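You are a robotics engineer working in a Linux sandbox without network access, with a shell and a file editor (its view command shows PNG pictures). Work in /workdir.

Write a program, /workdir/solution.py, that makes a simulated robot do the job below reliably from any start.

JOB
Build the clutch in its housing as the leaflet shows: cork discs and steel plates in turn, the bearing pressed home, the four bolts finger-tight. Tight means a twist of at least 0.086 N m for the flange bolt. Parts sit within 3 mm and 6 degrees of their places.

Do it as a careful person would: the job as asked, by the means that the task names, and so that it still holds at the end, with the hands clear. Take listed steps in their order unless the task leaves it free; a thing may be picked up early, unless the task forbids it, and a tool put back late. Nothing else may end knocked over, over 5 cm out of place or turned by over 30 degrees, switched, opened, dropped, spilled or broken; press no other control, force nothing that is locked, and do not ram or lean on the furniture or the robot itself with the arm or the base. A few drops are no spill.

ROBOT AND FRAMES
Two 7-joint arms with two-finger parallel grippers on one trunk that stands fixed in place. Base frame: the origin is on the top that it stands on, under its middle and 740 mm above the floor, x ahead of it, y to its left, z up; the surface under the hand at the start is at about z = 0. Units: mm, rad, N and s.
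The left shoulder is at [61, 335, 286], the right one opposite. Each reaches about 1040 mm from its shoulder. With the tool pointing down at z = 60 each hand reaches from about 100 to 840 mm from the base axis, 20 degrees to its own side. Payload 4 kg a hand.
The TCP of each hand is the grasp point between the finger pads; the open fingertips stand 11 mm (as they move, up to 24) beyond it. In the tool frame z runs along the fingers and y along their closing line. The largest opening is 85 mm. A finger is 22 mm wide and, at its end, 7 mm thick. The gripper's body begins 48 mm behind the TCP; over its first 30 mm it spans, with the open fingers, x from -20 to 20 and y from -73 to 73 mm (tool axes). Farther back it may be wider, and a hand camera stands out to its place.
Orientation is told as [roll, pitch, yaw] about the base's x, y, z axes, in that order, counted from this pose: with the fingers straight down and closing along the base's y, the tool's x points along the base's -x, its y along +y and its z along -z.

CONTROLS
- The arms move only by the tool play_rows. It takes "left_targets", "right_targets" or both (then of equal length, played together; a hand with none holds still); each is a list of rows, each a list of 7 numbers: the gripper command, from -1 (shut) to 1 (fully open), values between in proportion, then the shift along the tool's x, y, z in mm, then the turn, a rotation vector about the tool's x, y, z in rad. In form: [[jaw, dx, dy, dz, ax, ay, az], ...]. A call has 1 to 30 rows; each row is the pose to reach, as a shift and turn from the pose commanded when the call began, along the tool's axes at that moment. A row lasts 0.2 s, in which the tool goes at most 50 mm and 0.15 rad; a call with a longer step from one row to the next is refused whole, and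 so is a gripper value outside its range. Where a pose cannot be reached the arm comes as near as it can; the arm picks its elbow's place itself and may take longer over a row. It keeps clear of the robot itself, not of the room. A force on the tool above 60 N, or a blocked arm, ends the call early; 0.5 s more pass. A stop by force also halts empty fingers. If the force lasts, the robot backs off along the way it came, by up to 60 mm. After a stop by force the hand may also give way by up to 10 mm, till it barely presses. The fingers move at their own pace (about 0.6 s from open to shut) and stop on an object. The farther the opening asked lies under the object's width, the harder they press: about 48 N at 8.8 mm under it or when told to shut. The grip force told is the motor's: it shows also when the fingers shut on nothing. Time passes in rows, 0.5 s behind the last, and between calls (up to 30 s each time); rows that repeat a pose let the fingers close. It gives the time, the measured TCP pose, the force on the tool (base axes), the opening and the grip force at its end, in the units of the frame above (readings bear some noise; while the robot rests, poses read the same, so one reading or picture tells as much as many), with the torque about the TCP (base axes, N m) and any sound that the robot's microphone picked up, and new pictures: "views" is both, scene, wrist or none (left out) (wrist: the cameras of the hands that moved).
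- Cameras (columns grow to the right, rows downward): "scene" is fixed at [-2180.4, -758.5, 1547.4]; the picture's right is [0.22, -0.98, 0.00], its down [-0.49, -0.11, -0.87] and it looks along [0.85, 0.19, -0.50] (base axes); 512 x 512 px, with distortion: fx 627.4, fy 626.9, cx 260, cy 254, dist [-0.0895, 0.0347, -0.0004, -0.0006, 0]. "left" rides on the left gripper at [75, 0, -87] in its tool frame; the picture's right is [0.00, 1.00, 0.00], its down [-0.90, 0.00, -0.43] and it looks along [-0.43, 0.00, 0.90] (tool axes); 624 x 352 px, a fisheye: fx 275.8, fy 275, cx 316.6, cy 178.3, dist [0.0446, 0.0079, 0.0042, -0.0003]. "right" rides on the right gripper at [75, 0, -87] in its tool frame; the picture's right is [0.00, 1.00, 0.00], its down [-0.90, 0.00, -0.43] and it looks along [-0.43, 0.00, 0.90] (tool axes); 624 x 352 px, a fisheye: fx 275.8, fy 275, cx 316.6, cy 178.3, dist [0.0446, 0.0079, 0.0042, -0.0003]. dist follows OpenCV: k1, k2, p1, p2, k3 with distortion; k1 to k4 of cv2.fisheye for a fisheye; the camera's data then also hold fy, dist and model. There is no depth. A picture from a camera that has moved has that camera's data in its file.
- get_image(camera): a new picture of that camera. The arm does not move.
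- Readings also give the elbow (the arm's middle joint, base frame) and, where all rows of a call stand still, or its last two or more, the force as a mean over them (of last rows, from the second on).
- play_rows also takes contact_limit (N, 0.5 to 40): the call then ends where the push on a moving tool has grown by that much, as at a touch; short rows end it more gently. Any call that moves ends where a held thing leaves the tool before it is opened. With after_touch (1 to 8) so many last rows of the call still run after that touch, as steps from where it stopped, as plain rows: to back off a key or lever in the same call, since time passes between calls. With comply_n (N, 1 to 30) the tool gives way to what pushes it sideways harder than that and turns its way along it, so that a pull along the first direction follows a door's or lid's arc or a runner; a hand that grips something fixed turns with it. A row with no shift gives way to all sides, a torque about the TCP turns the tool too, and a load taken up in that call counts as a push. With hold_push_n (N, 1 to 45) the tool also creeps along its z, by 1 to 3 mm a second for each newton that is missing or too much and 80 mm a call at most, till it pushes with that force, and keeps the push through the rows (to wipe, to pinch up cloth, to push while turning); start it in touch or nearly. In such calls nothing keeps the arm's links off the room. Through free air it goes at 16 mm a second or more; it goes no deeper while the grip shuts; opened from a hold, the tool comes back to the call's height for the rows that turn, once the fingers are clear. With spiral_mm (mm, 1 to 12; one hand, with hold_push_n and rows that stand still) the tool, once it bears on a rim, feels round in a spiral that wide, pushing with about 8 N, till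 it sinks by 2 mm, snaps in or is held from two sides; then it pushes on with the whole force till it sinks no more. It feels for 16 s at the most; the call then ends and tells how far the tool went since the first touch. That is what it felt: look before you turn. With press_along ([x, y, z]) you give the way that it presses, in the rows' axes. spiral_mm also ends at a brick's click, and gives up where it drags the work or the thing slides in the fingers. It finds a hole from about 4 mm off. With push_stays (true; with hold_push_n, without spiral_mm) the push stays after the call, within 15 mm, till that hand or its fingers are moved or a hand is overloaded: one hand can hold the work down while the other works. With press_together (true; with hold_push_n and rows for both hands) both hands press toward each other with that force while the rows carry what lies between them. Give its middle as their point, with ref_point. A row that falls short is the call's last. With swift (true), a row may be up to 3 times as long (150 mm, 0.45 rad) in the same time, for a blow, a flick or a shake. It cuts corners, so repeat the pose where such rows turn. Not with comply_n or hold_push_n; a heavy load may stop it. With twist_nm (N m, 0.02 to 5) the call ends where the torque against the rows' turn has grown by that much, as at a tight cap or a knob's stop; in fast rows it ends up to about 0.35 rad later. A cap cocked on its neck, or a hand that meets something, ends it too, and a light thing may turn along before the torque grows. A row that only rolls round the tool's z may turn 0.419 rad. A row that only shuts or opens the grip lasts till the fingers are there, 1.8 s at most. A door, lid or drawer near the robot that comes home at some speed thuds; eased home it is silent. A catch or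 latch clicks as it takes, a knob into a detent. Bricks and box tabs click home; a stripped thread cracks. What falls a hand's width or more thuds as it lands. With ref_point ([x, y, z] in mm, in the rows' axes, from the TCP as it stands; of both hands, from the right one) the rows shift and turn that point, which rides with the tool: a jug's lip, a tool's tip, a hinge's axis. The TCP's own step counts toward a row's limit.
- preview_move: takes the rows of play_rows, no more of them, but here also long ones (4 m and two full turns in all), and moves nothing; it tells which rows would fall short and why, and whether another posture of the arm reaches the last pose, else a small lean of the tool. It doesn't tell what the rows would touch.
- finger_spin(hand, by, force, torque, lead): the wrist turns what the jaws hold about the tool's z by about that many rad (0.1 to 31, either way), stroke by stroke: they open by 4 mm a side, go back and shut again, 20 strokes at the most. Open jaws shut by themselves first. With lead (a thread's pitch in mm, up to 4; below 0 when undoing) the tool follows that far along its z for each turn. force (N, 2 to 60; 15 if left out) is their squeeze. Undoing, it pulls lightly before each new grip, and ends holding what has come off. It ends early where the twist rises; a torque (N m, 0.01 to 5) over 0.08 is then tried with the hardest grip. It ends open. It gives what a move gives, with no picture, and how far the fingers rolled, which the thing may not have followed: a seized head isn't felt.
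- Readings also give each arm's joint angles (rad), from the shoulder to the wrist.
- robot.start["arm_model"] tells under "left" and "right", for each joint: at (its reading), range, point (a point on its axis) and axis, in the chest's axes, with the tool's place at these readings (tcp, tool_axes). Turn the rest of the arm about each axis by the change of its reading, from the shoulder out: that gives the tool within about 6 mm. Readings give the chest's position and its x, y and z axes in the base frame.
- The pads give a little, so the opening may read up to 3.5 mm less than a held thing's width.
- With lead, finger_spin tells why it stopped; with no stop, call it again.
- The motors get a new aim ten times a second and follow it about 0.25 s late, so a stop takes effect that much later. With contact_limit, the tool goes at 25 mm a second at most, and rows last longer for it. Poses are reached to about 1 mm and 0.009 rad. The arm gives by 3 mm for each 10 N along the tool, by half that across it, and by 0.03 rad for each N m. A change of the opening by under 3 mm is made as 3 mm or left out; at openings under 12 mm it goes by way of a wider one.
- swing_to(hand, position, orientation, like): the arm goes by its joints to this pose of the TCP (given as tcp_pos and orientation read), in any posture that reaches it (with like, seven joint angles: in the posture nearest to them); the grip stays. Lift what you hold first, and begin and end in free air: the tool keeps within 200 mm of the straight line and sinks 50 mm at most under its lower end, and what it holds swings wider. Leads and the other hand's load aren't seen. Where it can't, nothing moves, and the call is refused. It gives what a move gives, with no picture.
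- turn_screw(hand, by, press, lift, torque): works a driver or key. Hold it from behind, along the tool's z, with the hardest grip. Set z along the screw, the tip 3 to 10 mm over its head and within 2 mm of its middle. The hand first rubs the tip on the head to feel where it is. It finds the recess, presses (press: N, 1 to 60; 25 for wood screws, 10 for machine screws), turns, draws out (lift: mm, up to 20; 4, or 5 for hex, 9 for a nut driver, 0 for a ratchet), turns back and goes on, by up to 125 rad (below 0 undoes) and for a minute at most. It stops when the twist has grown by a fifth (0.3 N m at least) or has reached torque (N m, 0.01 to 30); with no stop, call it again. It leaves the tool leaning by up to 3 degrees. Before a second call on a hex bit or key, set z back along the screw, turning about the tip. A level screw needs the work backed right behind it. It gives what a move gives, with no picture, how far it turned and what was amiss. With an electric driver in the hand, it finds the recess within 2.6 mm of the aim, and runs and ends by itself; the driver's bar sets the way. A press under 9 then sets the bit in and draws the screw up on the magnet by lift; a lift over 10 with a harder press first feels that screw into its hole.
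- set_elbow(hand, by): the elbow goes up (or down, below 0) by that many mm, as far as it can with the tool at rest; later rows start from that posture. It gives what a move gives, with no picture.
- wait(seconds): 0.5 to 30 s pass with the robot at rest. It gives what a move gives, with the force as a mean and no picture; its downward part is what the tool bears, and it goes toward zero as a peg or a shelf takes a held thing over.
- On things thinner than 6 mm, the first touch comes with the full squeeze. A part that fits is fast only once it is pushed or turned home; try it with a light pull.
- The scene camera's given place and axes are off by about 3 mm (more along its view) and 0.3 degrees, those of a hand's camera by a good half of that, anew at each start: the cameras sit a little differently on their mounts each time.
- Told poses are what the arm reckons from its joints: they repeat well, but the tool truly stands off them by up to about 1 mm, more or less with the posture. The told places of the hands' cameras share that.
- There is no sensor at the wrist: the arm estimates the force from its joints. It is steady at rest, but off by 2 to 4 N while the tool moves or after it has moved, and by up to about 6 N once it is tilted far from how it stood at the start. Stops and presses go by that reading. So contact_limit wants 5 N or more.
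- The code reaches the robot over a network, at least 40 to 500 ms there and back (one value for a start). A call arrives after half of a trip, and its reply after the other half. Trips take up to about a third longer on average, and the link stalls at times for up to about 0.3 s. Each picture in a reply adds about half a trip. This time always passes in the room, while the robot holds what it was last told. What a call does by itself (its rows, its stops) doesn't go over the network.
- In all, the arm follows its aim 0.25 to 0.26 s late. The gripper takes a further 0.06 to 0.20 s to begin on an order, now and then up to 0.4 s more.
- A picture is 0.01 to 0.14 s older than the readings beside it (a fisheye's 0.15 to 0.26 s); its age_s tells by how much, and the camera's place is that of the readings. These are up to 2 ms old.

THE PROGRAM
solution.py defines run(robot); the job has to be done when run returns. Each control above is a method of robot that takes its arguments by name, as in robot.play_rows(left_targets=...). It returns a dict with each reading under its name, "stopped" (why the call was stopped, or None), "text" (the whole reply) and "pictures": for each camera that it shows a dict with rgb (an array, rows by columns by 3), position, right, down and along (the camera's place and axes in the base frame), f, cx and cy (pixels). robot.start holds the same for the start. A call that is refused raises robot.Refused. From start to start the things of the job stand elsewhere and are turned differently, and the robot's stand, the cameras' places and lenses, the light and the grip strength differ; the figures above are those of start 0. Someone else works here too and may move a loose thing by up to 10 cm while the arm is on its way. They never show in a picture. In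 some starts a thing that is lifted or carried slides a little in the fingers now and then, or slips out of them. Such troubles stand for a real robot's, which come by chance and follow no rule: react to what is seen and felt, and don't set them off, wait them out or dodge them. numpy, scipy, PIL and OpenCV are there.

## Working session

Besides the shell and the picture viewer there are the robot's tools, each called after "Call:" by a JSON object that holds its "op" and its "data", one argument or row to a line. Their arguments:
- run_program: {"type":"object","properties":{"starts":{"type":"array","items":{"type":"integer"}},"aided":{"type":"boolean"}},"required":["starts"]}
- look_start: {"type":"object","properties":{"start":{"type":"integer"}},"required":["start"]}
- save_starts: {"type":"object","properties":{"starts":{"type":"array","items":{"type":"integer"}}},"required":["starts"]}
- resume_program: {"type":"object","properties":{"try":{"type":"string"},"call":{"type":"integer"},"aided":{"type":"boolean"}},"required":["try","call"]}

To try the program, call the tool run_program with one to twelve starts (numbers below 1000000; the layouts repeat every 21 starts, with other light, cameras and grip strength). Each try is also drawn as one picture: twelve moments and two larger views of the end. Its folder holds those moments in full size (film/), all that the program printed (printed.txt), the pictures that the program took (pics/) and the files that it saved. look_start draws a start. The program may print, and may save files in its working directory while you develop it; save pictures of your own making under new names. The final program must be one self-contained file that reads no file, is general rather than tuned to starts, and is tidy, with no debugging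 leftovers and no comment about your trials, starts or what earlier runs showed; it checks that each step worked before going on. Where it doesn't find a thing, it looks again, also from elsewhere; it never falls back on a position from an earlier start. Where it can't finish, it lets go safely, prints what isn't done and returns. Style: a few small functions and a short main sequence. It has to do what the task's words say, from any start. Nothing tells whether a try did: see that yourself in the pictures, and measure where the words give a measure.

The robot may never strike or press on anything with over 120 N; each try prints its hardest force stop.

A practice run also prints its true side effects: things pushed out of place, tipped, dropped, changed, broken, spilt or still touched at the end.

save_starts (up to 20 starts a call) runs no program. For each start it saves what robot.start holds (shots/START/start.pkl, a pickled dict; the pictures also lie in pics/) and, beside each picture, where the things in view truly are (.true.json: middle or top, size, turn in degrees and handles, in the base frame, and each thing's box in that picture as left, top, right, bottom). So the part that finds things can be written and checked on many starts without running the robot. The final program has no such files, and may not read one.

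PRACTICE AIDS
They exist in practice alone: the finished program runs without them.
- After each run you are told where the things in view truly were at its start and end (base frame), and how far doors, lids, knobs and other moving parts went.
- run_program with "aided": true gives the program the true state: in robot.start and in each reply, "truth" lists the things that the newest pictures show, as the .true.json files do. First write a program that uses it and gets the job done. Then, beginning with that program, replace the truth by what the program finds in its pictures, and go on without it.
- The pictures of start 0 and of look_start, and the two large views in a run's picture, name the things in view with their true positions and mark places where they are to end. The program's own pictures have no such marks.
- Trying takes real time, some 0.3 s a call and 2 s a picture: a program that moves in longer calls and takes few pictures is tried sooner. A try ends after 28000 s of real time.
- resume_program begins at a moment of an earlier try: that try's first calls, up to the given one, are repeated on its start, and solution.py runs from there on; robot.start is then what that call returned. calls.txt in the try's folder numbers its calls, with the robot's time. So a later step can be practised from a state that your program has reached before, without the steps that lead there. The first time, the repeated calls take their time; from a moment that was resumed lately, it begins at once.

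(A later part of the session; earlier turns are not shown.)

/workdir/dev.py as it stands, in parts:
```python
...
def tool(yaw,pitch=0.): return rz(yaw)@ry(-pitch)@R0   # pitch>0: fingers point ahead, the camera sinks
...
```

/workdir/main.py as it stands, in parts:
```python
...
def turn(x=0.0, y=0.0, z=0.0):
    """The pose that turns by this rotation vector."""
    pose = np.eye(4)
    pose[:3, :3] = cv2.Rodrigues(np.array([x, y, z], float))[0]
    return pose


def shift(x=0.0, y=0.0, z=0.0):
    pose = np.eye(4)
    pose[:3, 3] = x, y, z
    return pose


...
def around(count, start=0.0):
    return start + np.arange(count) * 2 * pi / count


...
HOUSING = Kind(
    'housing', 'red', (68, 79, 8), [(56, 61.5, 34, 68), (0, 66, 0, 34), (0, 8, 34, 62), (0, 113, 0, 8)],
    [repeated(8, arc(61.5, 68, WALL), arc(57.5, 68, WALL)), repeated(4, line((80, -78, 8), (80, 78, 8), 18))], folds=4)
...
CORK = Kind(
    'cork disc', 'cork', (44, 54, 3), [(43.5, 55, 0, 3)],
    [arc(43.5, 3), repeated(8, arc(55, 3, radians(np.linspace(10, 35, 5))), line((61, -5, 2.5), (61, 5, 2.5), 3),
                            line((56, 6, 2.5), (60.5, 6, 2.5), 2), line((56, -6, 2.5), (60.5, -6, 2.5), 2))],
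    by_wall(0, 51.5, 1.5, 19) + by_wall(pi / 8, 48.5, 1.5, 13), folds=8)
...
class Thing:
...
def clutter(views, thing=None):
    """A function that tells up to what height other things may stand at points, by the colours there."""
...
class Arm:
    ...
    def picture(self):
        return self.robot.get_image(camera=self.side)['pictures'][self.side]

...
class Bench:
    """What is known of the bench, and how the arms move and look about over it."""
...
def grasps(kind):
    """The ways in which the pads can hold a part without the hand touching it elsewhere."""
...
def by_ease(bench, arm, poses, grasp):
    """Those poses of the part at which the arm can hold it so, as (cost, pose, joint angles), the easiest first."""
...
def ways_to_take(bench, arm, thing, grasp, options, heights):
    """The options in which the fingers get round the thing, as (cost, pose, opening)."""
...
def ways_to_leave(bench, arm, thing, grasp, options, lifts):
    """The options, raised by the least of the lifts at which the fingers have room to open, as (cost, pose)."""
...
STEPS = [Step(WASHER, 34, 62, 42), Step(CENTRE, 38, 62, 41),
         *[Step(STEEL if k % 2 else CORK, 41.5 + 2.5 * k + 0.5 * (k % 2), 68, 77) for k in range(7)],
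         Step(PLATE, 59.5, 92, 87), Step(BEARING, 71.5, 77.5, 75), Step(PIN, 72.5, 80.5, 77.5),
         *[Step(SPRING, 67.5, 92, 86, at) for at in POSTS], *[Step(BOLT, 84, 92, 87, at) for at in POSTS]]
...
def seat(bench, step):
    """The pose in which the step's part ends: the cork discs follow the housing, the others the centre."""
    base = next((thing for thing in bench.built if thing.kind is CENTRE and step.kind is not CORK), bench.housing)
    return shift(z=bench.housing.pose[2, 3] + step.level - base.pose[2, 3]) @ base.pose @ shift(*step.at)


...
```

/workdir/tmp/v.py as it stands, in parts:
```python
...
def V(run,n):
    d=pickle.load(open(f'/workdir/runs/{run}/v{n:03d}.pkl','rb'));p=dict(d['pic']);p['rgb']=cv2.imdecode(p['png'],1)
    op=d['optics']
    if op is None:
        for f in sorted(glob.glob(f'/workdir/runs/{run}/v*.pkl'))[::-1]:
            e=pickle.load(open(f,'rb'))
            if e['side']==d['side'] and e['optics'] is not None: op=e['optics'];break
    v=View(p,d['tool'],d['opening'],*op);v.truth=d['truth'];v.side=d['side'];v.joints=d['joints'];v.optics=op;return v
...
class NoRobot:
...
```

```bash
cd /workdir && cat src/g_plan.py src/h_job.py
```

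```text
# ---------------------------------------------------------------- choosing a grasp

RELEASE = 6   # by how much the fingers open to let go


@dataclass
class Grasp:
    tool: np.ndarray   # in the part's frame
    width: float
    cost: float


@dataclass
class Plan:
    cost: float
    arm: Arm
    grasp: Grasp
    opening: float     # of the fingers as they come down round the part
    start: np.ndarray  # the part's pose, turned as it is taken
    end: np.ndarray    # its pose when it is let go


@cache
def grasps(kind):
    """The ways in which the pads can hold a part without the hand touching it elsewhere."""
    found = []
    for grip in kind.grips:
        hand = hand_balls(round(grip.width))
        for pitch, offset, (rank, depth) in product(radians(grip.pitches), grip.offsets, enumerate(grip.depths)):
            tool = grip.frame @ turn(y=-pitch) @ DOWN @ shift(-offset, 0, depth - tip(grip.width))
            if (kind.distance(moved(tool, hand[:, :3])) - hand[:, 3]).min() > -1.2:
                found.append(Grasp(tool, grip.width, grip.cost + 0.03 * abs(offset) + 0.2 * rank))
    return found


def awkwardness(tool):
    """A cost of leaning the tool, the more with its camera underneath."""
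    return 0.6 * np.arccos(np.clip(-tool[..., 2, 2], -1, 1)) + np.maximum(0, -tool[..., 2, 0])


def by_ease(bench, arm, poses, grasp):
    """Those poses of the part at which the arm can hold it so, as (cost, pose, joint angles), the easiest first."""
    tools, hand = poses @ grasp.tool, hand_balls(round(grasp.width))
    over_bench = (tools[:, 2, :3] @ hand[:, :3].T - hand[:, 3]).min(1) + tools[:, 2, 3] > -0.6
    postures = [(pose, arm.posture(pose @ grasp.tool)) for pose in poses[over_bench & (tools[:, 2, 2] < 0.05)]]
    return sorted(((awkwardness(pose @ grasp.tool) + bench.effort(arm, joints), pose, joints)
                   for pose, joints in postures if joints is not None), key=first)


def ways_to_take(bench, arm, thing, grasp, options, heights):
    """The options in which the fingers get round the thing, as (cost, pose, opening)."""
    others = [other for other in bench.things if other is not thing]
    for (cost, pose, joints), (extra, opening) in product(options, ((0, grasp.width + 12), (0.25, grasp.width + 7))):
        tool = pose @ grasp.tool
        shape = np.vstack([arm.shape(tool, joints, opening), arm.shape(tool, None, grasp.width)])
        low = shape[shape[:, 2] < 28]
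        fingers = arm.shape(tool, None, opening)[:, :3]
        if (bench.is_clear(shape, arm, others) and (heights(low[:, :3]) < low[:, 2] - low[:, 3] + 0.8).all()
                and all(thing.distance(fingers + lift * UP).min() > 0.5 for lift in (0, 4, 8, 14))):
            yield cost + extra, pose, opening


def ways_to_leave(bench, arm, thing, grasp, options, lifts):
    """The options, raised by the least of the lifts at which the fingers have room to open, as (cost, pose)."""
    others = [other for other in bench.things if other is not thing]
    for cost, goal, joints in options:
        def has_room(lift):
            return all(bench.is_clear(arm.shape(shift(z=lift) @ goal @ grasp.tool, joints, width), arm, others)
                       for width in (grasp.width + RELEASE, grasp.width))

        if has_room(lifts[-1]):
            lift = lifts[bisect_left(lifts, True, key=has_room)]
            yield cost + 0.03 * lift, shift(z=lift) @ goal


def plan_move(bench, thing, views, goals, lifts):
    """The cheapest arm and grasp that take the thing to one of the goals, or None."""
    turns = np.array([thing.pose @ turn(z=angle) for angle in around(thing.kind.folds or 16)])
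    heights, pairs, plans = clutter(views, thing), [], []
    for grasp, arm in product(grasps(thing.kind), bench.arms):
        starts = by_ease(bench, arm, turns, grasp)
        ends = starts and by_ease(bench, arm, np.array(goals), grasp)
        if ends:
            pairs.append((grasp.cost + starts[0][0] + ends[0][0], grasp, arm, starts, ends))
    for bound, grasp, arm, starts, ends in sorted(pairs, key=first):
        if plans and (bound > min(plan.cost for plan in plans) or len(plans) > 6):
            break
        starts = sorted(islice(ways_to_take(bench, arm, thing, grasp, starts, heights), 4), key=first)
        ends = starts and sorted(islice(ways_to_leave(bench, arm, thing, grasp, ends, lifts), 4), key=first)
        start, end = (next((way for way in ways if ends and bench.over(arm, way[1] @ grasp.tool)), None)
                      for ways in (starts, ends))
        if start and end:
            plans.append(Plan(grasp.cost + start[0] + end[0], arm, grasp, start[2], start[1], end[1]))
    return min(plans, key=lambda plan: plan.cost, default=None)


# ---------------------------------------------------------------- the job

@dataclass
class Step:
    """A step of the leaflet. Heights are those of the part's underside."""
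    kind: Kind
    level: float     # where it ends
    mouth: float     # where it first meets what guides it down
    highest: float   # from where it slides home by itself
    at: tuple = (0, 0)


STEPS = [Step(WASHER, 34, 62, 42), Step(CENTRE, 38, 62, 41),
         *[Step(STEEL if k % 2 else CORK, 41.5 + 2.5 * k + 0.5 * (k % 2), 68, 77) for k in range(7)],
         Step(PLATE, 59.5, 92, 87), Step(BEARING, 71.5, 77.5, 75), Step(PIN, 72.5, 80.5, 77.5),
         *[Step(SPRING, 67.5, 92, 86, at) for at in POSTS], *[Step(BOLT, 84, 92, 87, at) for at in POSTS]]
# The openings at which the fingertips bear on a part's face, either side of what it goes over.
STRADDLE = {WASHER: 25, CORK: 84, STEEL: 84, PLATE: 64}
BOLT_TIGHT = 78
TRIES = 6


def seat(bench, step):
    """The pose in which the step's part ends: the cork discs follow the housing, the others the centre."""
    base = next((thing for thing in bench.built if thing.kind is CENTRE and step.kind is not CORK), bench.housing)
    return shift(z=bench.housing.pose[2, 3] + step.level - base.pose[2, 3]) @ base.pose @ shift(*step.at)


def clutch_as_seen(bench, views, kind, held=()):
    """The motion from where the clutch is reckoned to be to where the views show it; its centre has some play."""
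    change, _ = fit_together([bench.housing, *bench.built], views, held, (1.5, 1.5, 0.7, 0.002, 0.002, 0.01))
    housing, *built = [Thing(thing.kind, change @ thing.pose) for thing in (bench.housing, *bench.built)]
    inner = [thing for thing in built if thing.kind not in (WASHER, CORK, STEEL)]
    if inner and kind is not CORK:
        others = [housing, *held, *(thing for thing in built if thing not in inner)]
        change = fit_together(inner, views, others, (0.4, 0.4, 0.1, FIXED, FIXED, 0.03))[0] @ change
    return change


def is_held(arm, grasp):
    return abs(arm.opening + 1 - grasp.width) < 4


def pick_up(bench, thing, plan):
    arm, kind = plan.arm, thing.kind
    others = [other for other in bench.things if other is not thing]
    arm.grip(plan.opening)
    bench.travel(arm, shift(z=28) @ plan.start @ plan.grasp.tool)
    view = arm.look()
    seen = fit(thing, [view], others, (1.5, 1.5, 0.2, FIXED, FIXED, 0.05), (3, 2, 1.5, 1.5))
    if seen.score < 0.3 or likeness(seen, [view], others) < 0.35:
        raise Trouble(f'the {kind.name} is no longer there')
    pose = seen.pose @ inv(thing.pose) @ plan.start
    tool = pose @ plan.grasp.tool
    flush = lowest(arm.shape(tool, None, plan.grasp.width)) < thing.body[:, 2].min() + 0.6 and not kind.small
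    arm.reach(shift(z=18) @ tool, 10, within=0.4)
    arm.move(shift(z=-0.8 * flush) @ tool, 5, contact_limit=15)
    if arm.pose[2, 3] > tool[2, 3] + 1.5:
        raise Trouble(f'the fingers met something beside the {kind.name}')
    miss = inv(tool) @ arm.pose
    arm.grip(0)
    if not is_held(arm, plan.grasp):
        arm.grip(plan.opening)
        raise Trouble(f'the fingers missed the {kind.name}')
    arm.load = Thing(kind, shift(-miss[0, 3], 0, -miss[2, 3]) @ inv(plan.grasp.tool))
    bench.loose.pop(kind, None)
    arm.reach(shift(z=30) @ tool, 10)


def look_at_load(arm, grasp):
    """A view from the arm. A large load is measured anew in it; a small one must not have slid."""
    kind = arm.load.kind
    if not is_held(arm, grasp):
        raise Trouble(f'the {kind.name} slipped out')
    view = arm.look()
    if kind.radius > 50:
        arm.load = in_fingers(arm.load, view.from_tool())
    elif has_slid(arm.load, view.from_tool()):
        raise Trouble(f'the {kind.name} slid in the fingers')
    return view


def let_go(arm, width):
    arm.grip(width + RELEASE)
    arm.load = None
    arm.move(shift(z=35) @ arm.pose, 12)


def put_in(bench, step, plan):
    """Lines the held part up over its seat, lowers it in and lets it go."""
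    arm, end = plan.arm, plan.end
    above = max(step.mouth - end[2, 3], 0)
    bench.travel(arm, shift(z=above + 15) @ end @ inv(arm.load.pose))
    for _ in range(3):
        for height in (above + 5, above + 2.5):
            view = look_at_load(arm, plan.grasp)
            end = clutch_as_seen(bench, [view], step.kind, [Thing(step.kind, arm.pose @ arm.load.pose)]) @ plan.end
            arm.reach(shift(z=height) @ end @ inv(arm.load.pose), 6, within=0.25)
        arm.move(end @ inv(arm.load.pose), 4, contact_limit=18)
        if (arm.pose @ arm.load.pose)[2, 3] > step.highest + 1:
            arm.play([np.eye(4)] * 3, hold_push_n=10, spiral_mm=2.5, press_along=(-arm.pose[2, :3]).tolist())
        if (arm.pose @ arm.load.pose)[2, 3] < step.highest + 1:
            return let_go(arm, plan.grasp.width)
        arm.move(shift(z=10) @ arm.pose, 6)
    raise Trouble(f'the {step.kind.name} does not go in')


def put_down(bench, plan, pose):
    """Stands the held part on the bench."""
    arm = plan.arm
    bench.travel(arm, shift(z=20) @ pose @ inv(arm.load.pose))
    if arm.load.kind.radius > 50:
        look_at_load(arm, plan.grasp)
    arm.reach(shift(z=10) @ pose @ inv(arm.load.pose), 8, within=0.5)
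    arm.move(pose @ inv(arm.load.pose), 3, contact_limit=10)
    thing = Thing(arm.load.kind, pose)
    let_go(arm, plan.grasp.width)
    bench.likely_places(thing.kind).insert(0, thing.middle)
    bench.put_aside.append((thing.middle, thing.kind.radius))
    if not thing.kind.small:
        bench.loose[thing.kind] = thing


def set_aside(bench, thing, views):
    """Moves the thing to a bare place, upright if the grasp allows that, else lying."""
    kind = thing.kind
    for rest, spot in product(radians(kind.leans[:2]), bench.free_spots(kind.radius)):
        turns = [leaning(toward, rest) @ turn(z=angle) for toward in around(12)
                 for angle in (around(kind.folds or 8) if rest else [0])]
        plan = plan_move(bench, thing, views, [kind.resting(axes, spot) for axes in turns], (-0.5, 3, 6, 9) if rest or not kind.small else (-0.5,))
        if plan:
            pick_up(bench, thing, plan)
            return put_down(bench, plan, plan.end)
    raise Trouble(f'no grasp was found for the {kind.name}')


def rub_in(bench, hanging, home):
    """Presses on the high side of a part that hangs above its seat, and rubs it round so that it drops."""
    kind = hanging.kind
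    start = hanging.pose[2, 3] + kind.face[2] + kind.radius * sin(lean(hanging.pose)) + 2
    depth = min(start - home.pose[2, 3] - kind.face[2], 12)
    toward = np.arctan2(hanging.pose[1, 2], hanging.pose[0, 2])
    yaws = [toward + side + aside for side in (pi / 2, -pi / 2) for aside in (0, 0.3, -0.3)]
    arm = come_down_on(bench, home, start - home.pose[2, 3], STRADDLE[kind], yaws)
    arm.play([shift(sin(1.25 * k), sin(1.25 * k + 1.6), depth * k / 28) @ turn(z=0.17 * sin(0.8 * k)) for k in range(28)])
    arm.move(shift(z=40) @ arm.pose, 12)


def is_home(bench, step):
    """Whether the step's part lies at its seat, if need be after it has been rubbed in."""
    home = Thing(step.kind, seat(bench, step))
    for _ in range(4):
        views = bench.look_at(moved(home.pose, (0, 0, step.kind.height)), (60, 60))
        there = Thing(step.kind, clutch_as_seen(bench, views, step.kind, [home]) @ home.pose)
        seen = over_seat(there, step.mouth - step.level, views, bench.things)
        if seen and abs(seen.pose[2, 3] - there.pose[2, 3]) < 2:
            if step.kind is CENTRE:
                home.pose = home.pose @ turn(z=rotvec(inv(there.pose) @ seen.pose)[2])
            bench.built.append(home)
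            return True
        if not seen or step.kind not in STRADDLE:
            break
        rub_in(bench, seen, home)
    return False


def build_in(bench, step):
    """Finds the step's part and puts it in; tells whether it then lies at its seat."""
    kind = step.kind
    thing, views = bench.find(kind)
    goals = [seat(bench, step) @ turn(z=angle) for angle in around(kind.folds if kind.folds > 2 else 16)]
    plan = plan_move(bench, thing, views, goals, np.arange(-0.5, step.highest - step.level, 1.0))
    if not plan:
        set_aside(bench, thing, views)
        return False
    pick_up(bench, thing, plan)
    bench.likely_places(kind).pop(0)
    try:
        put_in(bench, step, plan)
    except Trouble:
        if is_held(plan.arm, plan.grasp):
            put_down(bench, plan, plan.start)
        raise
    return is_home(bench, step)


def over_top(bench, thing, height, opening, yaws):
    """An arm and the pose in which its fingertips point down at that height over the thing's underside."""
    options = []
    for arm, yaw in product(bench.arms, yaws):
        tool = shift(*moved(thing.pose, (0, 0, height + tip(opening)))) @ tool_axes(yaw)
        if bench.can_be(arm, tool, None, opening) and bench.over(arm, tool):
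            options.append((bench.effort(arm, arm.posture(tool)) + abs(arm.posture(tool)[6]), arm, tool))
    if not options:
        raise Trouble(f'no hand gets over the {thing.kind.name}')
    return min(options, key=lambda option: option[0])[1:]


def come_down_on(bench, thing, height, opening, yaws=around(16)):
    """Brings the fingertips down to that height over the thing's underside, lined up on it."""
    arm, tool = over_top(bench, thing, height, opening, yaws)
    arm.grip(opening)
    bench.travel(arm, shift(z=20) @ tool)
    tool = clutch_as_seen(bench, [arm.look()], thing.kind) @ tool
    arm.reach(shift(z=10) @ tool, 8, within=0.3)
    arm.move(tool, 4, contact_limit=15)
    return arm


def press_home(bench, bearing):
    """Pushes the bearing with the shut fingertips until it snaps in."""
    arm = come_down_on(bench, bearing, BEARING.height + 2, 0)
    for force in (30, 45, 45):
        if not any('snap' in other.heard for other in bench.arms):
            arm.play([np.eye(4)] * 15, hold_push_n=force)
    if not any('snap' in other.heard for other in bench.arms):
        arm.play([shift(z=depth) for depth in (1, 2, 3, 3, 3)])
    arm.move(shift(z=45) @ arm.pose, 12)
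    if not any('snap' in other.heard for other in bench.arms):
        raise Trouble('the bearing did not snap home')
    return True


def tighten(bench, bolt):
    """Spins the bolt down until the fingers can turn it no farther with well over the twist that is asked."""
    arm = come_down_on(bench, bolt, 17.8, 21)
    top, tight = arm.pose[2, 3], False
    for _ in range(10):
        near = top - arm.pose[2, 3] > bolt.pose[2, 3] - BOLT_TIGHT - 1.5
        arm.call(arm.robot.finger_spin, hand=arm.side, by=6 if near else 15, lead=1.0, torque=0.17)
        tight = 'torque asked' in arm.reply['text'] and abs(arm.reply['fingers rolled']) < 0.15
        if tight:
            break
    bolt.pose = shift(z=arm.pose[2, 3] - top) @ bolt.pose
    arm.asked = arm.opening
    arm.move(shift(z=35) @ arm.pose, 12)
    if not tight or bolt.pose[2, 3] > BOLT_TIGHT + 2:
        raise Trouble('the bolt is not tight')
    bolt.pose[2, 3] = BOLT_TIGHT
    return True


def lies_free(bench, kind):
    """Tells whether this part lies on the bare bench; lifts it off whatever else it lies on."""
    thing, views = bench.find(kind)
    on_bench = thing.body[:, 2].min() < 3 and (kind.small or lean(thing.pose) < 0.05)
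    if not on_bench:
        set_aside(bench, thing, views)
    return on_bench


def free_hands(bench):
    """Sets down whatever a hand still holds, and lifts the hands off the work."""
    for arm in bench.arms:
        if arm.load and arm.opening > 4:
            arm.move(shift(z=-lowest(arm.shape(arm.pose))) @ arm.pose, 5, contact_limit=10)
            let_go(arm, arm.opening)
        arm.load = None
        arm.move(arm.raised(arm.pose, 130), 15)


def persist(action, bench, *arguments):
    """Tries an action until it has worked."""
    for _ in range(TRIES):
        try:
            if action(bench, *arguments):
                return
        except (Trouble, bench.arms[0].robot.Refused) as trouble:
            print(f'Trying again: {trouble}')
            free_hands(bench)
    raise Trouble('too many tries failed')


def run(robot):
    bench, todo = Bench(robot), list(STEPS)
    try:
        bench.survey(SWEEPS[0])
        bench.housing = bench.locate_housing()
        for kind in (CENTRE, PLATE, PIN):
            persist(lies_free, bench, kind)
        while todo:
            if todo[0].kind is BEARING:
                bench.survey(SWEEPS[0])
            persist(build_in, bench, todo[0])
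            if todo[0].kind in (BEARING, BOLT):
                persist(press_home if todo[0].kind is BEARING else tighten, bench, bench.built[-1])
            todo.pop(0)
        print('The clutch is built.')
    except Trouble as trouble:
        print(f"Stopped: {trouble}. Not done: {', '.join(step.kind.name for step in todo)}.")
    free_hands(bench)
```

```bash
cd /workdir && cat harness.py solution.py lg; cat tmp/v.py tmp/smoke.py tmp/fake.py tmp/pl.py; nproc; free -g
```

```text
"""Development harness: logs what main.py does (not part of the final program)."""
import sys,pickle,time,traceback
sys.path.insert(0,'/workdir')
import numpy as np
np.set_printoptions(precision=2,suppress=True,linewidth=200)
import main as M
LOG=open('log.txt','a',buffering=1)
S={'n':0,'robot':None,'clock':0,'truth':None}
def log(*a): print(f"[{S['clock']:.0f}]",*a,file=LOG)
def desc(t):
    if t is None: return 'None'
    T=t.pose;return f'{t.kind.name} {t.middle.round(1)} lean {np.degrees(M.lean(T)):.1f} yaw {np.degrees(np.arctan2(T[1,0],T[0,0])):.1f} s{t.score:.2f}'
def install(robot):
    S['robot']=robot
    call=M.Arm.call
    def call2(self,control,**a):
        r=call(self,control,**a);S['clock']=self.reply['clock']
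        odd=[l[:200] for l in self.reply['text'].split('\n') if 'heard' in l or 'out of reach' in l or 'short' in l or 'spiral' in l or 'first touch' in l]
        if S['clock']>S.get('cap',3500): raise SystemError('clock cap')
        if self.reply['stopped'] or odd: log('   !',self.side,self.reply['stopped'],odd,'p',self.reading('tcp_pos'),'F',self.reading('force'),'w',self.opening)
        return r
    M.Arm.call=call2
    def picture(self):
        r=self.robot.get_image(camera=self.side);p=r['pictures'][self.side];S['n']+=1;p['n']=S['n'];S['truth']=r.get('truth')
        q={k:v for k,v in p.items() if k!='rgb'}
        import cv2
        q['png']=cv2.imencode('.png',np.asarray(p['rgb']))[1]
        pickle.dump(dict(pic=q,tool=self.pose,opening=self.opening,optics=self.optics,side=self.side,truth=r.get('truth'),joints=self.joints),open(f"v{S['n']:03d}.pkl",'wb'))
        remember();return p
    M.Arm.picture=picture
def true_near(t):
    best=None
    for x in S['truth'] or []:
        if t.kind.name.split()[-1] in x['name'] and (t.kind.name!='spring' or 'plate' not in x['name']) and (t.kind.name[:5]!='steel' or 'steel' in x['name']) and (t.kind.name!='spring plate' or 'spring' in x['name']):
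            d=np.linalg.norm(np.array(x['centre'])-t.middle)
            if best is None or d<best[0]: best=d,x
    return f"TRUE {best[1]['centre']} yaw {best[1].get('yaw')} tilt {best[1].get('tilt')}" if best else ''
def guarded(f):
    def g(robot):
        install(robot)
        try: f(robot)
        except SystemError: log('CLOCK CAP')
        except Exception: log(traceback.format_exc());print('CRASH',traceback.format_exc()[-300:])
    return g
ALL={}
def remember():
    for x in S['truth'] or []:
        for k in [k for k in ALL if k[0]==x['name'] and np.linalg.norm(np.array(k[1])-x['centre'])<6]: del ALL[k]
        ALL[(x['name'],tuple(x['centre']))]=x
def tdesc(T): return f"tilt{np.degrees(np.arccos(np.clip(-T[2,2],-1,1))):.0f}{'u' if T[2,0]<-.1 else ''}"
def wrap(owner,name,before=None,after=None):
    f=getattr(owner,name)
    def g(*a,**k):
        if before: before(*a,**k)
        t0=time.process_time()
        try: r=f(*a,**k)
        except M.Trouble as e:
            if not getattr(e,'told',0): e.told=1;log('TROUBLE in',name,e)
            raise
        S['dt']=time.process_time()-t0
        if after: after(r,*a,**k)
        return r
    setattr(owner,name,g)
def st(T): s=M.step_between(np.eye(4),T);return f'{s[:3].round(1)} {np.degrees(s[3:]).round(1)}'
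def chatty():
    wrap(M,'build_in',lambda b,s:log('=== build',s.kind.name,s.level,'built',len(b.built),f'cpu {time.process_time():.0f}'))
    wrap(M,'lies_free',lambda b,k:log('=== lies free',k.name))
    wrap(M,'set_aside',lambda b,t,v:log('set aside',desc(t)))
    wrap(M.Bench,'survey',lambda b,s:log('survey',S['n']+1))
    wrap(M.Bench,'locate_housing',None,lambda r,b:log('housing',desc(r)))
    wrap(M.Bench,'recognise',None,lambda r,b,k,p,v,*a,**kk:log(' recognise',k.name,np.round(p),[x.picture['n'] for x in v],desc(r),true_near(r) if r else '',f"{S['dt']:.1f}s") if r or len(a)==0 else 0)
    wrap(M,'plan_move',None,lambda p,b,t,*a:log(' plan',f"{p.arm.side} w{p.grasp.width} o{p.opening} tip{M.lowest(p.arm.shape(p.start@p.grasp.tool,None,p.grasp.width)):.1f} {tdesc(p.start@p.grasp.tool)}>{tdesc(p.end@p.grasp.tool)} end{p.end[:3,3].round(1)} c{p.cost:.1f}" if p else None,f"{S['dt']:.1f}s"))
    wrap(M,'pick_up',None,lambda r,b,t,p:log(' picked v',S['n'],'w',p.arm.opening))
    def b4(arm,g): S['load']=arm.load.pose
    def aft(r,arm,g):
        t=M.Thing(arm.load.kind,arm.pose@arm.load.pose,arm.load.score)
        log('  load v',S['n'],'w',arm.opening,st(np.linalg.inv(S['load'])@arm.load.pose),desc(t),true_near(t))
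    wrap(M,'look_at_load',b4,aft)
    wrap(M,'clutch_as_seen',None,lambda r,b,*a,**k:log('  clutch v',S['n'],st(np.linalg.inv(b.housing.pose)@r@b.housing.pose)))
    wrap(M,'let_go',lambda arm,w:log('  let go at',desc(M.Thing(arm.load.kind,arm.pose@arm.load.pose)),'F',arm.reading('force')))
    wrap(M,'over_seat',None,lambda r,h,*a:log('  seat v',S['n'],desc(r),true_near(r or h),f"{S['dt']:.1f}s"))
    wrap(M,'rub_in',lambda b,h,o:log('  RUB'))
    wrap(M,'is_home',None,lambda r,b,s:log(' HOME' if r else ' NOT HOME'))
    wrap(M,'put_down',None,lambda r,b,p,T:log(' put down',T[:3,3].round()))
    for n in('press_home','tighten'): wrap(M,n,lambda b,t,n=n:log('=== ',n),lambda r,b,t,n=n:log(n,'done'))
    wrap(M,'persist');wrap(M.Bench,'find');wrap(M,'put_in')
def lenient(tries=3):
    M.TRIES=tries;f=M.persist
    def g(action,b,*a):
        try: f(action,b,*a)
        except M.Trouble as e: log('GAVE UP',e)
    M.persist=g
    M.print=lambda *a:log('PRINT',*a)
import sys,os;sys.path.insert(0,'/workdir')
from harness import *
chatty();M.TRIES=3;S['cap']=1100;M.print=lambda *a:log('PRINT',*a)
N=int(os.getcwd().split('start')[-1])
M.STEPS[:]=M.STEPS[:9]
if N%2:
    for k in (M.CORK,M.STEEL):
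        for g in k.grips: g.depths=g.depths[::-1]
M.lies_free_=M.lies_free;M.lies_free=lambda b,k:True if k is M.PIN and N%21 not in(5,16) else M.lies_free_(b,k)
@guarded
def run(robot):
    M.run(robot);log('END',f'cpu {time.process_time():.0f}')
#!/usr/bin/env python3
"""lg RUN t0 t1 [regex] [max lines]: bounded log viewer"""
import sys,re,glob
a=sys.argv;t0,t1=float(a[2]),float(a[3]);rx=a[4] if len(a)>4 else '';mx=int(a[5]) if len(a)>5 else 25
for d in sorted(glob.glob('/workdir/runs/'+a[1])):
    n=0
    for l in open(d+'/log.txt'):
        m=re.match(r'\[(\d+)\]',l)
        if (not m or t0<=int(m[1])<=t1) and re.search(rx,l):
            if n==0 and '*' in a[1]: print('##',d.split('/')[-1])
            l=re.sub(r' +',' ',l).replace('[ ','[').replace('; the commanded pose is now the measured one','').replace('the force on the tool changed by as much as was asked; the commanded pose now lies on the row\'s line, as far along as the tool got','TOUCH')
            for x in('thrust ','clutch centre','flange ',' disc','lifter '): l=l.replace(x,'centre' if 'centre' in x else '')
            print(l.rstrip()[:190]);n+=1
            if n>=mx: print('...');break
from sv import *
def V(run,n):
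    d=pickle.load(open(f'/workdir/runs/{run}/v{n:03d}.pkl','rb'));p=dict(d['pic']);p['rgb']=cv2.imdecode(p['png'],1)
    op=d['optics']
    if op is None:
        for f in sorted(glob.glob(f'/workdir/runs/{run}/v*.pkl'))[::-1]:
            e=pickle.load(open(f,'rb'))
            if e['side']==d['side'] and e['optics'] is not None: op=e['optics'];break
    v=View(p,d['tool'],d['opening'],*op);v.truth=d['truth'];v.side=d['side'];v.joints=d['joints'];v.optics=op;return v
RUNS=['016_start20']+[f'017_start{s}' for s in (0,1,3,4,5,7,9,11,14,16,17,18)]
KIND={k.name:k for k in NAME.values()}
class NoRobot:
    start=pickle.load(open('/workdir/shots/0/start.pkl','rb'))
def world(R):
    b=Bench(NoRobot());b.views=[V(R,i) for i in range(1,13)];f=f'/workdir/tmp/w_{R}.pkl'
    if not os.path.exists(f):
        top,l,h=bench_and_leaflet(b.views,CELLS);b.leaflet,b.leaflet_half=l,h;top&=b.room(CELLS.reshape(-1,3)+30*UP,b.arms[0]).reshape(top.shape)>0
        b.top=top;b.look_at=lambda p:[V(R,13),V(R,14)];H=b.locate_housing();pickle.dump((top,l,h,H.pose),open(f,'wb'))
    b.top,b.leaflet,b.leaflet_half,H=pickle.load(open(f,'rb'));b.housing=Thing(HOUSING,H)
    looks,tr=pickle.load(open(f'/workdir/runs/{R}/looks.pkl','rb'));return b,looks,tr
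def nearest_true(tr,kind,p):
    c=[t for t in tr if NAME.get(t['name']) is kind and gap(t['centre'],p)<25]
    return min(c,key=lambda t:gap(t['centre'],p)) if c else None
# runs the whole program on a kinematic stand-in with recorded pictures; only catches plain errors
from v import *
from fake import Fake
import main as M,traceback
R='017_start1';b0,looks,tr=world(R);ev=[r for r in pickle.load(open('ev.pkl','rb')) if r[1]==R and r[3]]
r=Fake(1);S={}
def fs(**k): r.st=dict(r.st,text='torque asked');r.st['fingers rolled']=0;r.st[k['hand']+'_tcp_pos']=np.array(r.st[k['hand']+'_tcp_pos'])-[0,0,6];return r.st
r.finger_spin=fs
pr=r.play_rows
def play(**k):
    o=pr(**k);o['text']='heard: snap' if k.get('hold_push_n',0)>20 else '';return o
r.play_rows=play
M.Arm.picture=lambda a:b0.views[0].picture
M.calibrated=lambda p:b0.views[0].optics
sv=M.Bench.survey
def survey(s,w):
    s.top,s.leaflet,s.leaflet_half=b0.top,b0.leaflet,b0.leaflet_half;sv(s,w);s.views=b0.views
M.Bench.survey=survey
la=M.Bench.look_at
def look_at(s,p,*a):
    la(s,p,*a);c=min(looks,key=lambda l:gap(l[1],p))
    return [V(R,n) for n in (c[2] if gap(p,b0.housing.middle)>40 else (13,14))]
M.Bench.look_at=look_at
for n,val in dict(is_held=True,has_slid=False).items():
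    def w(*a,f=getattr(M,n),val=val): f(*a);return val
    setattr(M,n,w)
for n in ('in_fingers','over_seat'):
    def w(*a,f=getattr(M,n)): f(*a);return a[0]
    setattr(M,n,w)
f0=M.clutch_as_seen
def cs(*a,**k): f0(*a,**k);return np.eye(4)
M.clutch_as_seen=cs
pu=M.pick_up
def pick(b,t,*a):
    f,l=M.fit,M.likeness;M.fit=lambda t,*a,**k:Thing(t.kind,t.pose,1);M.likeness=lambda *a:1
    try: return pu(b,t,*a)
    finally: M.fit,M.likeness=f,l
M.pick_up=pick
seen=set();M.STEPS[:]=[s for s in STEPS if not(s.kind in seen or seen.add(s.kind)) and s.kind is not PIN];M.TRIES=2
p=M.persist
def persist(a,b,*x):
    try: p(a,b,*x)
    except Trouble as e: print('gave up',a.__name__,e)
M.persist=persist
exec(open('/workdir/tmp/smoke_extra.py').read())
M.run(r)
# kinematic stand-in for the robot, to catch plain errors offline
from sv import *
class Fake:
    class Refused(Exception): pass
    def __init__(s,start):
        s.start=pickle.load(open(f'/workdir/shots/{start}/start.pkl','rb'));s.st=dict(s.start);s.arm={k:Arm(s,k) for k in('left','right')};s.n=0
    def set(s,side,T,q):
        s.st=dict(s.st);s.st[side+'_tcp_pos']=T[:3,3];s.st[side+'_orientation']=Rotation.from_matrix((T@DOWN)[:3,:3]).as_euler('xyz');s.st[side+'_joint angles']=q;s.st['stopped']=None;s.st['text']='';s.arm[side].reply=s.st;s.n+=1;return s.st
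    def play_rows(s,left_targets=None,right_targets=None,**k):
        side='left' if left_targets else 'right';rows=left_targets or right_targets;a=s.arm[side];r=rows[-1];assert len(rows)<=30
        T=a.pose@shift(*r[1:4])@turn(*r[4:]);q=a.posture(T,a.joints)
        if q is None: q=a.joints
        s.st=dict(s.st);s.st[side+'_grip_width']=(r[0]+1)*42.5;s.st['clock']+=.2*len(rows)+.7;return s.set(side,T,q)
    def swing_to(s,hand,position,orientation,like):
        T=shift(*position);T[:3,:3]=Rotation.from_euler('xyz',orientation).as_matrix();s.st['clock']+=3;return s.set(hand,T@DOWN,np.array(like))
if __name__=='__main__':
  for st in range(0,11):
    r=Fake(st);b=Bench(r);vs=survey(st);Arm.picture=lambda a:vs[0].picture
    for a in b.arms: a.optics=(MOUNT,vs[0].bench)
    b.top,b.leaflet,b.leaflet_half=bench_and_leaflet(vs,CELLS);b.top&=b.room(CELLS.reshape(-1,3)+30*UP,b.arms[0]).reshape(b.top.shape)>0;l=b.leaflet;b.leaflet=shift(500);h=b.leaflet_half;b.leaflet_half=1000
    b.survey(SWEEPS[0]);print(st,len(b.views),r.n,r.st['clock'],end=' ');b.leaflet,b.leaflet_half=l,h;b.survey(SWEEPS[1]);print(len(b.views));b.views=vs
    t0=time.time();c0=r.st['clock'];n=0
    for k in (HOUSING,PLATE,CORK,STEEL,PIN,SPRING,BOLT):
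        for p in b.likely_places(k)[:4]:
            try: v=b.look_at(p);n+=1
            except Trouble as e: print(k.name,p,e)
    print(n,(r.st['clock']-c0)/n,(time.time()-t0)/n)
from v import *
from multiprocessing import Pool
only=sys.argv[1].split(',') if len(sys.argv)>1 and sys.argv[1] else None
def tdesc(T): return f"tilt{np.degrees(np.arccos(-T[2,2])):.0f}{'u' if T[2,0]<-.1 else ''}"
def one(R):
    b,looks,tr=world(R);out=[];res=[r for r in pickle.load(open('ev.pkl','rb')) if r[1]==R];cnt={}
    for name,_,ns,m,T,p in res:
        k=KIND[name]
        if only and not any(o==name.split()[-1] or o==name for o in only): continue
        if m is None: continue
        pose=m[0]
        if k is PIN and T and T['tilt']==0: pose=shift(*Thing(k,pose).middle[:2],T['centre'][2]-9)
        t=Thing(k,pose);i=[j for j,s in enumerate(STEPS) if s.kind is k];i=i[cnt.get(k,0)%len(i)];cnt[k]=cnt.get(k,0)+1
        b.built=[]
        for s in STEPS[:i]: b.built.append(Thing(s.kind,seat(b,s)@shift(z=-6*(s.kind is BOLT))))
        st=STEPS[i];vs=[V(R,n) for n in ns];t0=time.process_time()
        goals=[seat(b,st)@turn(z=a) for a in around(k.folds if k.folds>2 else 16)]
        pl=plan_move(b,t,vs,goals,np.arange(-.5,st.highest-st.level,1.));dt=time.process_time()-t0
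        out.append((name,f"{R[9:]} {t.middle.round()} l{np.degrees(lean(t.pose)):.0f} "+(f"{pl.arm.side[0]} w{pl.grasp.width} o{pl.opening} {tdesc(pl.start@pl.grasp.tool)}>{tdesc(pl.end@pl.grasp.tool)} z{pl.end[2,3]:.1f} c{pl.cost:.1f}" if pl else 'NONE')+f' {dt:.1f}s',pl.cost if pl else 99))
    return out
if __name__=='__main__':
    print({k.name:len(grasps(k)) for k in KIND.values()})
    res=sum(Pool(2).map(one,RUNS),[])
    for name in KIND:
        rs=sorted([r for r in res if r[0]==name],key=lambda r:r[2])
        if rs:
            print('==',name,len(rs),'none',sum(r[2]==99 for r in rs))
            for r in rs[:1]+rs[len(rs)//2:][:1]+rs[-3-sum(r[2]==99 for r in rs):][:12]: print('  ',r[1])
2
               total        used        free      shared  buff/cache   available
Mem:               3           0           3           0           0           3
Swap:              0           0           0
```

```bash
cd /workdir && ./lg '021_start22' 0 2000 'plan|recognise|aside|put down|TROUBLE|picked' 40; cat tmp/sv.py | head -40
```

```text
[94] recognise centre [136. -152. 9.] [16, 17, 18] None 18.9s
[122] recognise centre [432. -24. 9.] [19, 20, 21] centre [433.9 -23.3 24.8] lean 0.2 yaw 89.8 s0.82 TRUE [435.0, -23.0, 27.0] yaw -90.0 tilt 0 7.4s
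[157] recognise spring plate [136. -152. 12.] [22, 23, 24] spring plate [135.8 -152.5 8.9] lean 0.0 yaw 2.1 s0.79 TRUE [137.0, -152.0, 9.0] yaw 92.0 tilt 0 5.6s
[185] recognise washer [422. 424. 8.] [25, 26, 27] washer [419.1 425. 17.7] lean 0.0 yaw -88.4 s0.66 TRUE [418.0, 425.0, 18.0] yaw -90.0 tilt 0 1.5s
[185] plan left w40 o52 tip13.7 tilt0>tilt0 end[275.4 -0.3 36.1] c1.0 0.7s
[200] picked v 28 w 40.0
[236] recognise centre [434. -23. 25.] [33, 34, 35] centre [435.6 -23.5 27. ] lean 0.0 yaw 89.6 s0.81 TRUE [435.0, -23.0, 27.0] yaw -90.0 tilt 0 8.8s
[236] plan left w58 o70 tip33.5 tilt0>tilt0 end[275.4 -0.3 37.1] c0.6 1.0s
[258] picked v 36 w 58.9
[314] recognise cork [398. 164. 15.] [41, 42, 43] cork [397.7 164. 13.5] lean 0.0 yaw 3.1 s0.60 TRUE [396.0, 165.0, 14.0] yaw -42.0 tilt 0 3.7s
[314] plan left w19 o31 tip9.5 tilt0>tilt0 end[275.4 -0.3 70.6] c2.1 1.3s
[341] picked v 44 w 18.0
[383] recognise steel plate [242. -316. 14.] [49, 50, 51] steel plate [243.5 -318.8 13. ] lean 0.0 yaw -1.9 s0.83 TRUE [243.0, -318.0, 13.0] yaw -69.0 tilt 0 2.3s
[383] plan left w18 o30 tip9.0 tilt0>tilt0 end[275.4 -0.3 71.6] c1.5 0.7s
[401] picked v 52 w 16.8
[467] recognise cork [400. 316. 7.] [60, 61, 62] cork [397.3 314.8 13.5] lean 0.0 yaw 21.1 s0.63 TRUE [396.0, 315.0, 14.0] yaw -24.0 tilt 0 3.5s
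[467] plan None 1.1s
[467] set aside cork [397.3 314.8 13.5] lean 0.0 yaw 21.1 s0.63
[467] plan right w13 o25 tip11.5 tilt0>tilt0 end[260. -570. 3.] c2.3 0.3s
[495] picked v 63 w 12.5
[512] put down [260. -570. 3.]
[525] recognise cork [260. -570. 4.] [65, 66, 67] cork [259.4 -570.2 1.5] lean 0.0 yaw 15.3 s0.72 TRUE [260.0, -570.0, 2.0] yaw 105.0 tilt 0 3.7s
[525] plan None 0.2s
[525] set aside cork [259.4 -570.2 1.5] lean 0.0 yaw 15.3 s0.72
[525] plan None 0.1s
[525] plan None 0.1s
[525] plan None 0.1s
[525] plan None 0.1s
[525] plan None 0.1s
[525] plan None 0.2s
[525] TROUBLE in set_aside no grasp was found for the cork
[543] recognise cork [259. -570. 1.] [68, 69, 70] cork [259.3 -570.3 1.5] lean 0.0 yaw 15.3 s0.80 TRUE [260.0, -570.0, 2.0] yaw 105.0 tilt 0 3.6s
[543] plan None 0.1s
[543] set aside cork [259.3 -570.3 1.5] lean 0.0 yaw 15.3 s0.80
[543] plan None 0.1s
[543] plan None 0.1s
[543] plan None 0.1s
[543] plan None 0.2s
[543] plan None 0.1s
[543] plan None 0.1s
...
from t import *
def survey(s):
    f=f'/workdir/tmp/cal{s}.pkl';sv=pickle.load(open(f'/workdir/runs/005_start{s}/survey.pkl','rb'))
    if not os.path.exists(f): pickle.dump((calibrated(sv[:4]),calibrated(sv[4:])),open(f,'wb'))
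    m=pickle.load(open(f,'rb'));return [View(p,told(p),85,*m[i//4]) for i,p in enumerate(sv)]
def truths(s):
    th={}
    for f in glob.glob(f'/workdir/shots/{s}/pics/*.true.json'):
        for t in json.load(open(f))['things']: th[(t['name'],tuple(t['centre']))]=t
    return list(th.values())
NAME={'thrust washer':WASHER,'clutch centre':CENTRE,'cork disc':CORK,'plain steel plate':STEEL,'spring plate':PLATE,'release bearing':BEARING,'lifter pin':PIN,'green spring':SPRING,'flange bolt':BOLT}
```

View /workdir/start0/pics/000_scene.png

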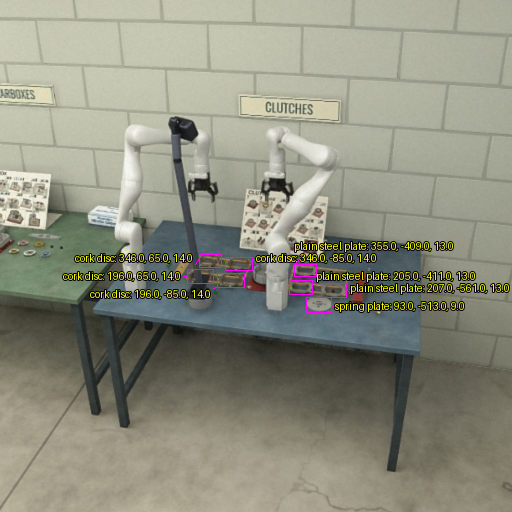

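```bash
cd /workdir/tmp && cat t.py; cat > d1.py <<'E'
from v import *
R='021_start22'
b=Bench(NoRobot());b.housing=Thing(HOUSING,shift(276,0,0))
for s in STEPS[:4]: b.built.append(Thing(s.kind,seat(b,s)))
vs=[V(R,n) for n in (60,61,62)]
t=Thing(CORK,shift(397.3,314.8,12)@turn(z=radians(21.1)))
st=STEPS[4];k=CORK
goals=np.array([seat(b,st)@turn(z=a) for a in around(8)]);lifts=np.arange(-.5,st.highest-st.level,1.)
turns = np.array([t.pose @ turn(z=a) for a in around(8)]);h=clutter(vs,t)
for g in grasps(CORK):
  for arm in b.arms:
    s=by_ease(b,arm,turns,g);e=by_ease(b,arm,goals,g)
    tk=list(ways_to_take(b,arm,t,g,s,h));lv=list(ways_to_leave(b,arm,t,g,e,lifts))
    if s: print(arm.side,g.width,round(g.cost,1),np.round(g.tool[:3,3],1),len(s),len(e),len(tk),len(lv),[round(x[1][2,3],1) for x in lv[:2]])
cv2.imwrite('o.png',np.hstack([vs[1].picture['rgb'],vs[0].picture['rgb']])[...,::-1])
E
python3 d1.py
```

```text
import sys;sys.path.insert(0,'/workdir')
from main import *
import pickle,glob,os,json,time
np.set_printoptions(precision=2,suppress=True,linewidth=200)
def L(d,k): return pickle.load(open(f'{d}/{k}.pkl','rb'))['pic']
def told(p):
    T=np.eye(4);T[:3]=np.array([p[k] for k in ('right','down','along','position')]).T;T[:3,:3]=Rotation.from_matrix(T[:3,:3]).as_matrix();return T@inv(MOUNT)
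def save(n,im): cv2.imwrite(n,np.ascontiguousarray(np.clip(im,0,255).astype('u1')[...,::-1]))
def grid(ims,n):
    ims=list(ims)
    while len(ims)%n: ims.append(np.zeros_like(ims[0]))
    return np.vstack([np.hstack(ims[i:i+n]) for i in range(0,len(ims),n)])
PAL=np.array([(50,50,80),(255,255,255),(0,0,0),(200,100,100),(150,110,50),(255,255,0),(0,255,0),(255,0,0),(0,200,255),(120,0,120)],'f4')
def show(v,at,things=(),half=100,size=400,text='',others=(),img=None):
    o=v.project(np.array(at,float));s=size/2/half
    M=np.array([[-s,0,size/2+s*o[0]],[0,-s,size/2+s*o[1]]])
    im=np.clip(cv2.warpAffine(v.rgb if img is None else img,M,(size,size),flags=cv2.INTER_CUBIC),0,255).astype('u1')
    for t in things:
        for u in v.project(v.edges_of(t,[*things,*others])[:,:3])@M[:,:2].T+M[:,2]:
            cv2.circle(im,(int(u[0]*8),int(u[1]*8)),7,(255,0,0),-1,cv2.LINE_AA,3)
    for i,x in enumerate(text.split('\n')): cv2.putText(im,x,(3,14+15*i),0,.45,(255,255,0),1,cv2.LINE_AA)
    return im
def desc(t):
    T=t.pose;return f'{t.kind.name} {t.middle.round(1)} lean {np.degrees(lean(T)):.1f} yaw {np.degrees(np.arctan2(T[1,0],T[0,0])):.1f} s{t.score:.2f}'
left 19 0.0 [51.5 -0.  22.3] 5 8 0 4 [np.float64(71.0), np.float64(71.0)]
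right 19 0.0 [51.5 -0.  22.3] 3 7 0 4 [np.float64(71.0), np.float64(71.0)]
left 19 0.2 [51.5 -0.  24.3] 5 8 0 4 [np.float64(69.0), np.float64(69.0)]
right 19 0.2 [51.5 -0.  24.3] 3 7 0 4 [np.float64(69.0), np.float64(69.0)]
left 19 0.0 [51.5 -2.2 22.2] 5 8 0 4 [np.float64(72.0), np.float64(72.0)]
right 19 0.0 [51.5 -2.2 22.2] 3 7 0 4 [np.float64(72.0), np.float64(72.0)]
left 19 0.2 [51.5 -2.4 24.1] 5 8 0 4 [np.float64(70.0), np.float64(70.0)]
right 19 0.2 [51.5 -2.4 24.1] 3 7 0 4 [np.float64(70.0), np.float64(70.0)]
left 19 0.0 [51.5  2.2 22.2] 4 7 0 4 [np.float64(72.0), np.float64(72.0)]
right 19 0.0 [51.5  2.2 22.2] 4 7 0 4 [np.float64(72.0), np.float64(72.0)]
left 19 0.2 [51.5  2.4 24.1] 4 7 0 4 [np.float64(70.0), np.float64(70.0)]
right 19 0.2 [51.5  2.4 24.1] 4 7 0 4 [np.float64(70.0), np.float64(70.0)]
left 19 0.0 [51.5  0.  22.3] 5 7 0 4 [np.float64(71.0), np.float64(71.0)]
right 19 0.0 [51.5  0.  22.3] 3 8 0 4 [np.float64(71.0), np.float64(71.0)]
left 19 0.2 [51.5  0.  24.3] 5 7 0 4 [np.float64(69.0), np.float64(69.0)]
right 19 0.2 [51.5  0.  24.3] 3 8 0 4 [np.float64(69.0), np.float64(69.0)]
left 19 0.0 [51.5  2.2 22.2] 5 7 0 4 [np.float64(72.0), np.float64(72.0)]
right 19 0.0 [51.5  2.2 22.2] 3 8 0 4 [np.float64(72.0), np.float64(72.0)]
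left 19 0.2 [51.5  2.4 24.1] 5 7 0 4 [np.float64(70.0), np.float64(70.0)]
right 19 0.2 [51.5  2.4 24.1] 3 8 0 4 [np.float64(70.0), np.float64(70.0)]
left 19 0.0 [51.5 -2.2 22.2] 4 7 0 4 [np.float64(72.0), np.float64(72.0)]
right 19 0.0 [51.5 -2.2 22.2] 4 7 0 4 [np.float64(72.0), np.float64(72.0)]
left 19 0.2 [51.5 -2.4 24.1] 4 7 0 4 [np.float64(70.0), np.float64(70.0)]
right 19 0.2 [51.5 -2.4 24.1] 4 7 0 4 [np.float64(70.0), np.float64(70.0)]
left 13 0.0 [44.8 18.6 22.4] 4 7 2 0 []
right 13 0.0 [44.8 18.6 22.4] 3 8 2 0 []
left 13 0.2 [44.8 18.6 24.4] 4 7 7 0 []
right 13 0.2 [44.8 18.6 24.4] 3 8 4 0 []
left 13 0.0 [45.6 16.5 22.3] 5 7 2 0 []
right 13 0.0 [45.6 16.5 22.3] 3 8 2 0 []
left 13 0.2 [45.7 16.3 24.3] 5 7 2 0 []
right 13 0.2 [45.7 16.3 24.3] 3 8 2 0 []
left 13 0.0 [44.  20.6 22.3] 4 7 0 0 []
right 13 0.0 [44.  20.6 22.3] 4 7 2 0 []
left 13 0.2 [43.9 20.8 24.3] 4 7 0 0 []
right 13 0.2 [43.9 20.8 24.3] 4 7 2 0 []
left 13 0.0 [44.8 18.6 22.4] 4 8 2 0 []
right 13 0.0 [44.8 18.6 22.4] 4 7 2 0 []
left 13 0.2 [44.8 18.6 24.4] 4 8 7 0 []
right 13 0.2 [44.8 18.6 24.4] 4 7 5 0 []
left 13 0.0 [44.  20.6 22.3] 5 8 2 0 []
right 13 0.0 [44.  20.6 22.3] 4 7 2 0 []
left 13 0.2 [43.9 20.8 24.3] 5 8 2 0 []
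right 13 0.2 [43.9 20.8 24.3] 4 7 2 0 []
left 13 0.0 [45.6 16.5 22.3] 4 7 0 0 []
right 13 0.0 [45.6 16.5 22.3] 4 7 2 0 []
left 13 0.2 [45.7 16.3 24.3] 4 7 0 0 []
right 13 0.2 [45.7 16.3 24.3] 4 7 2 0 []
```

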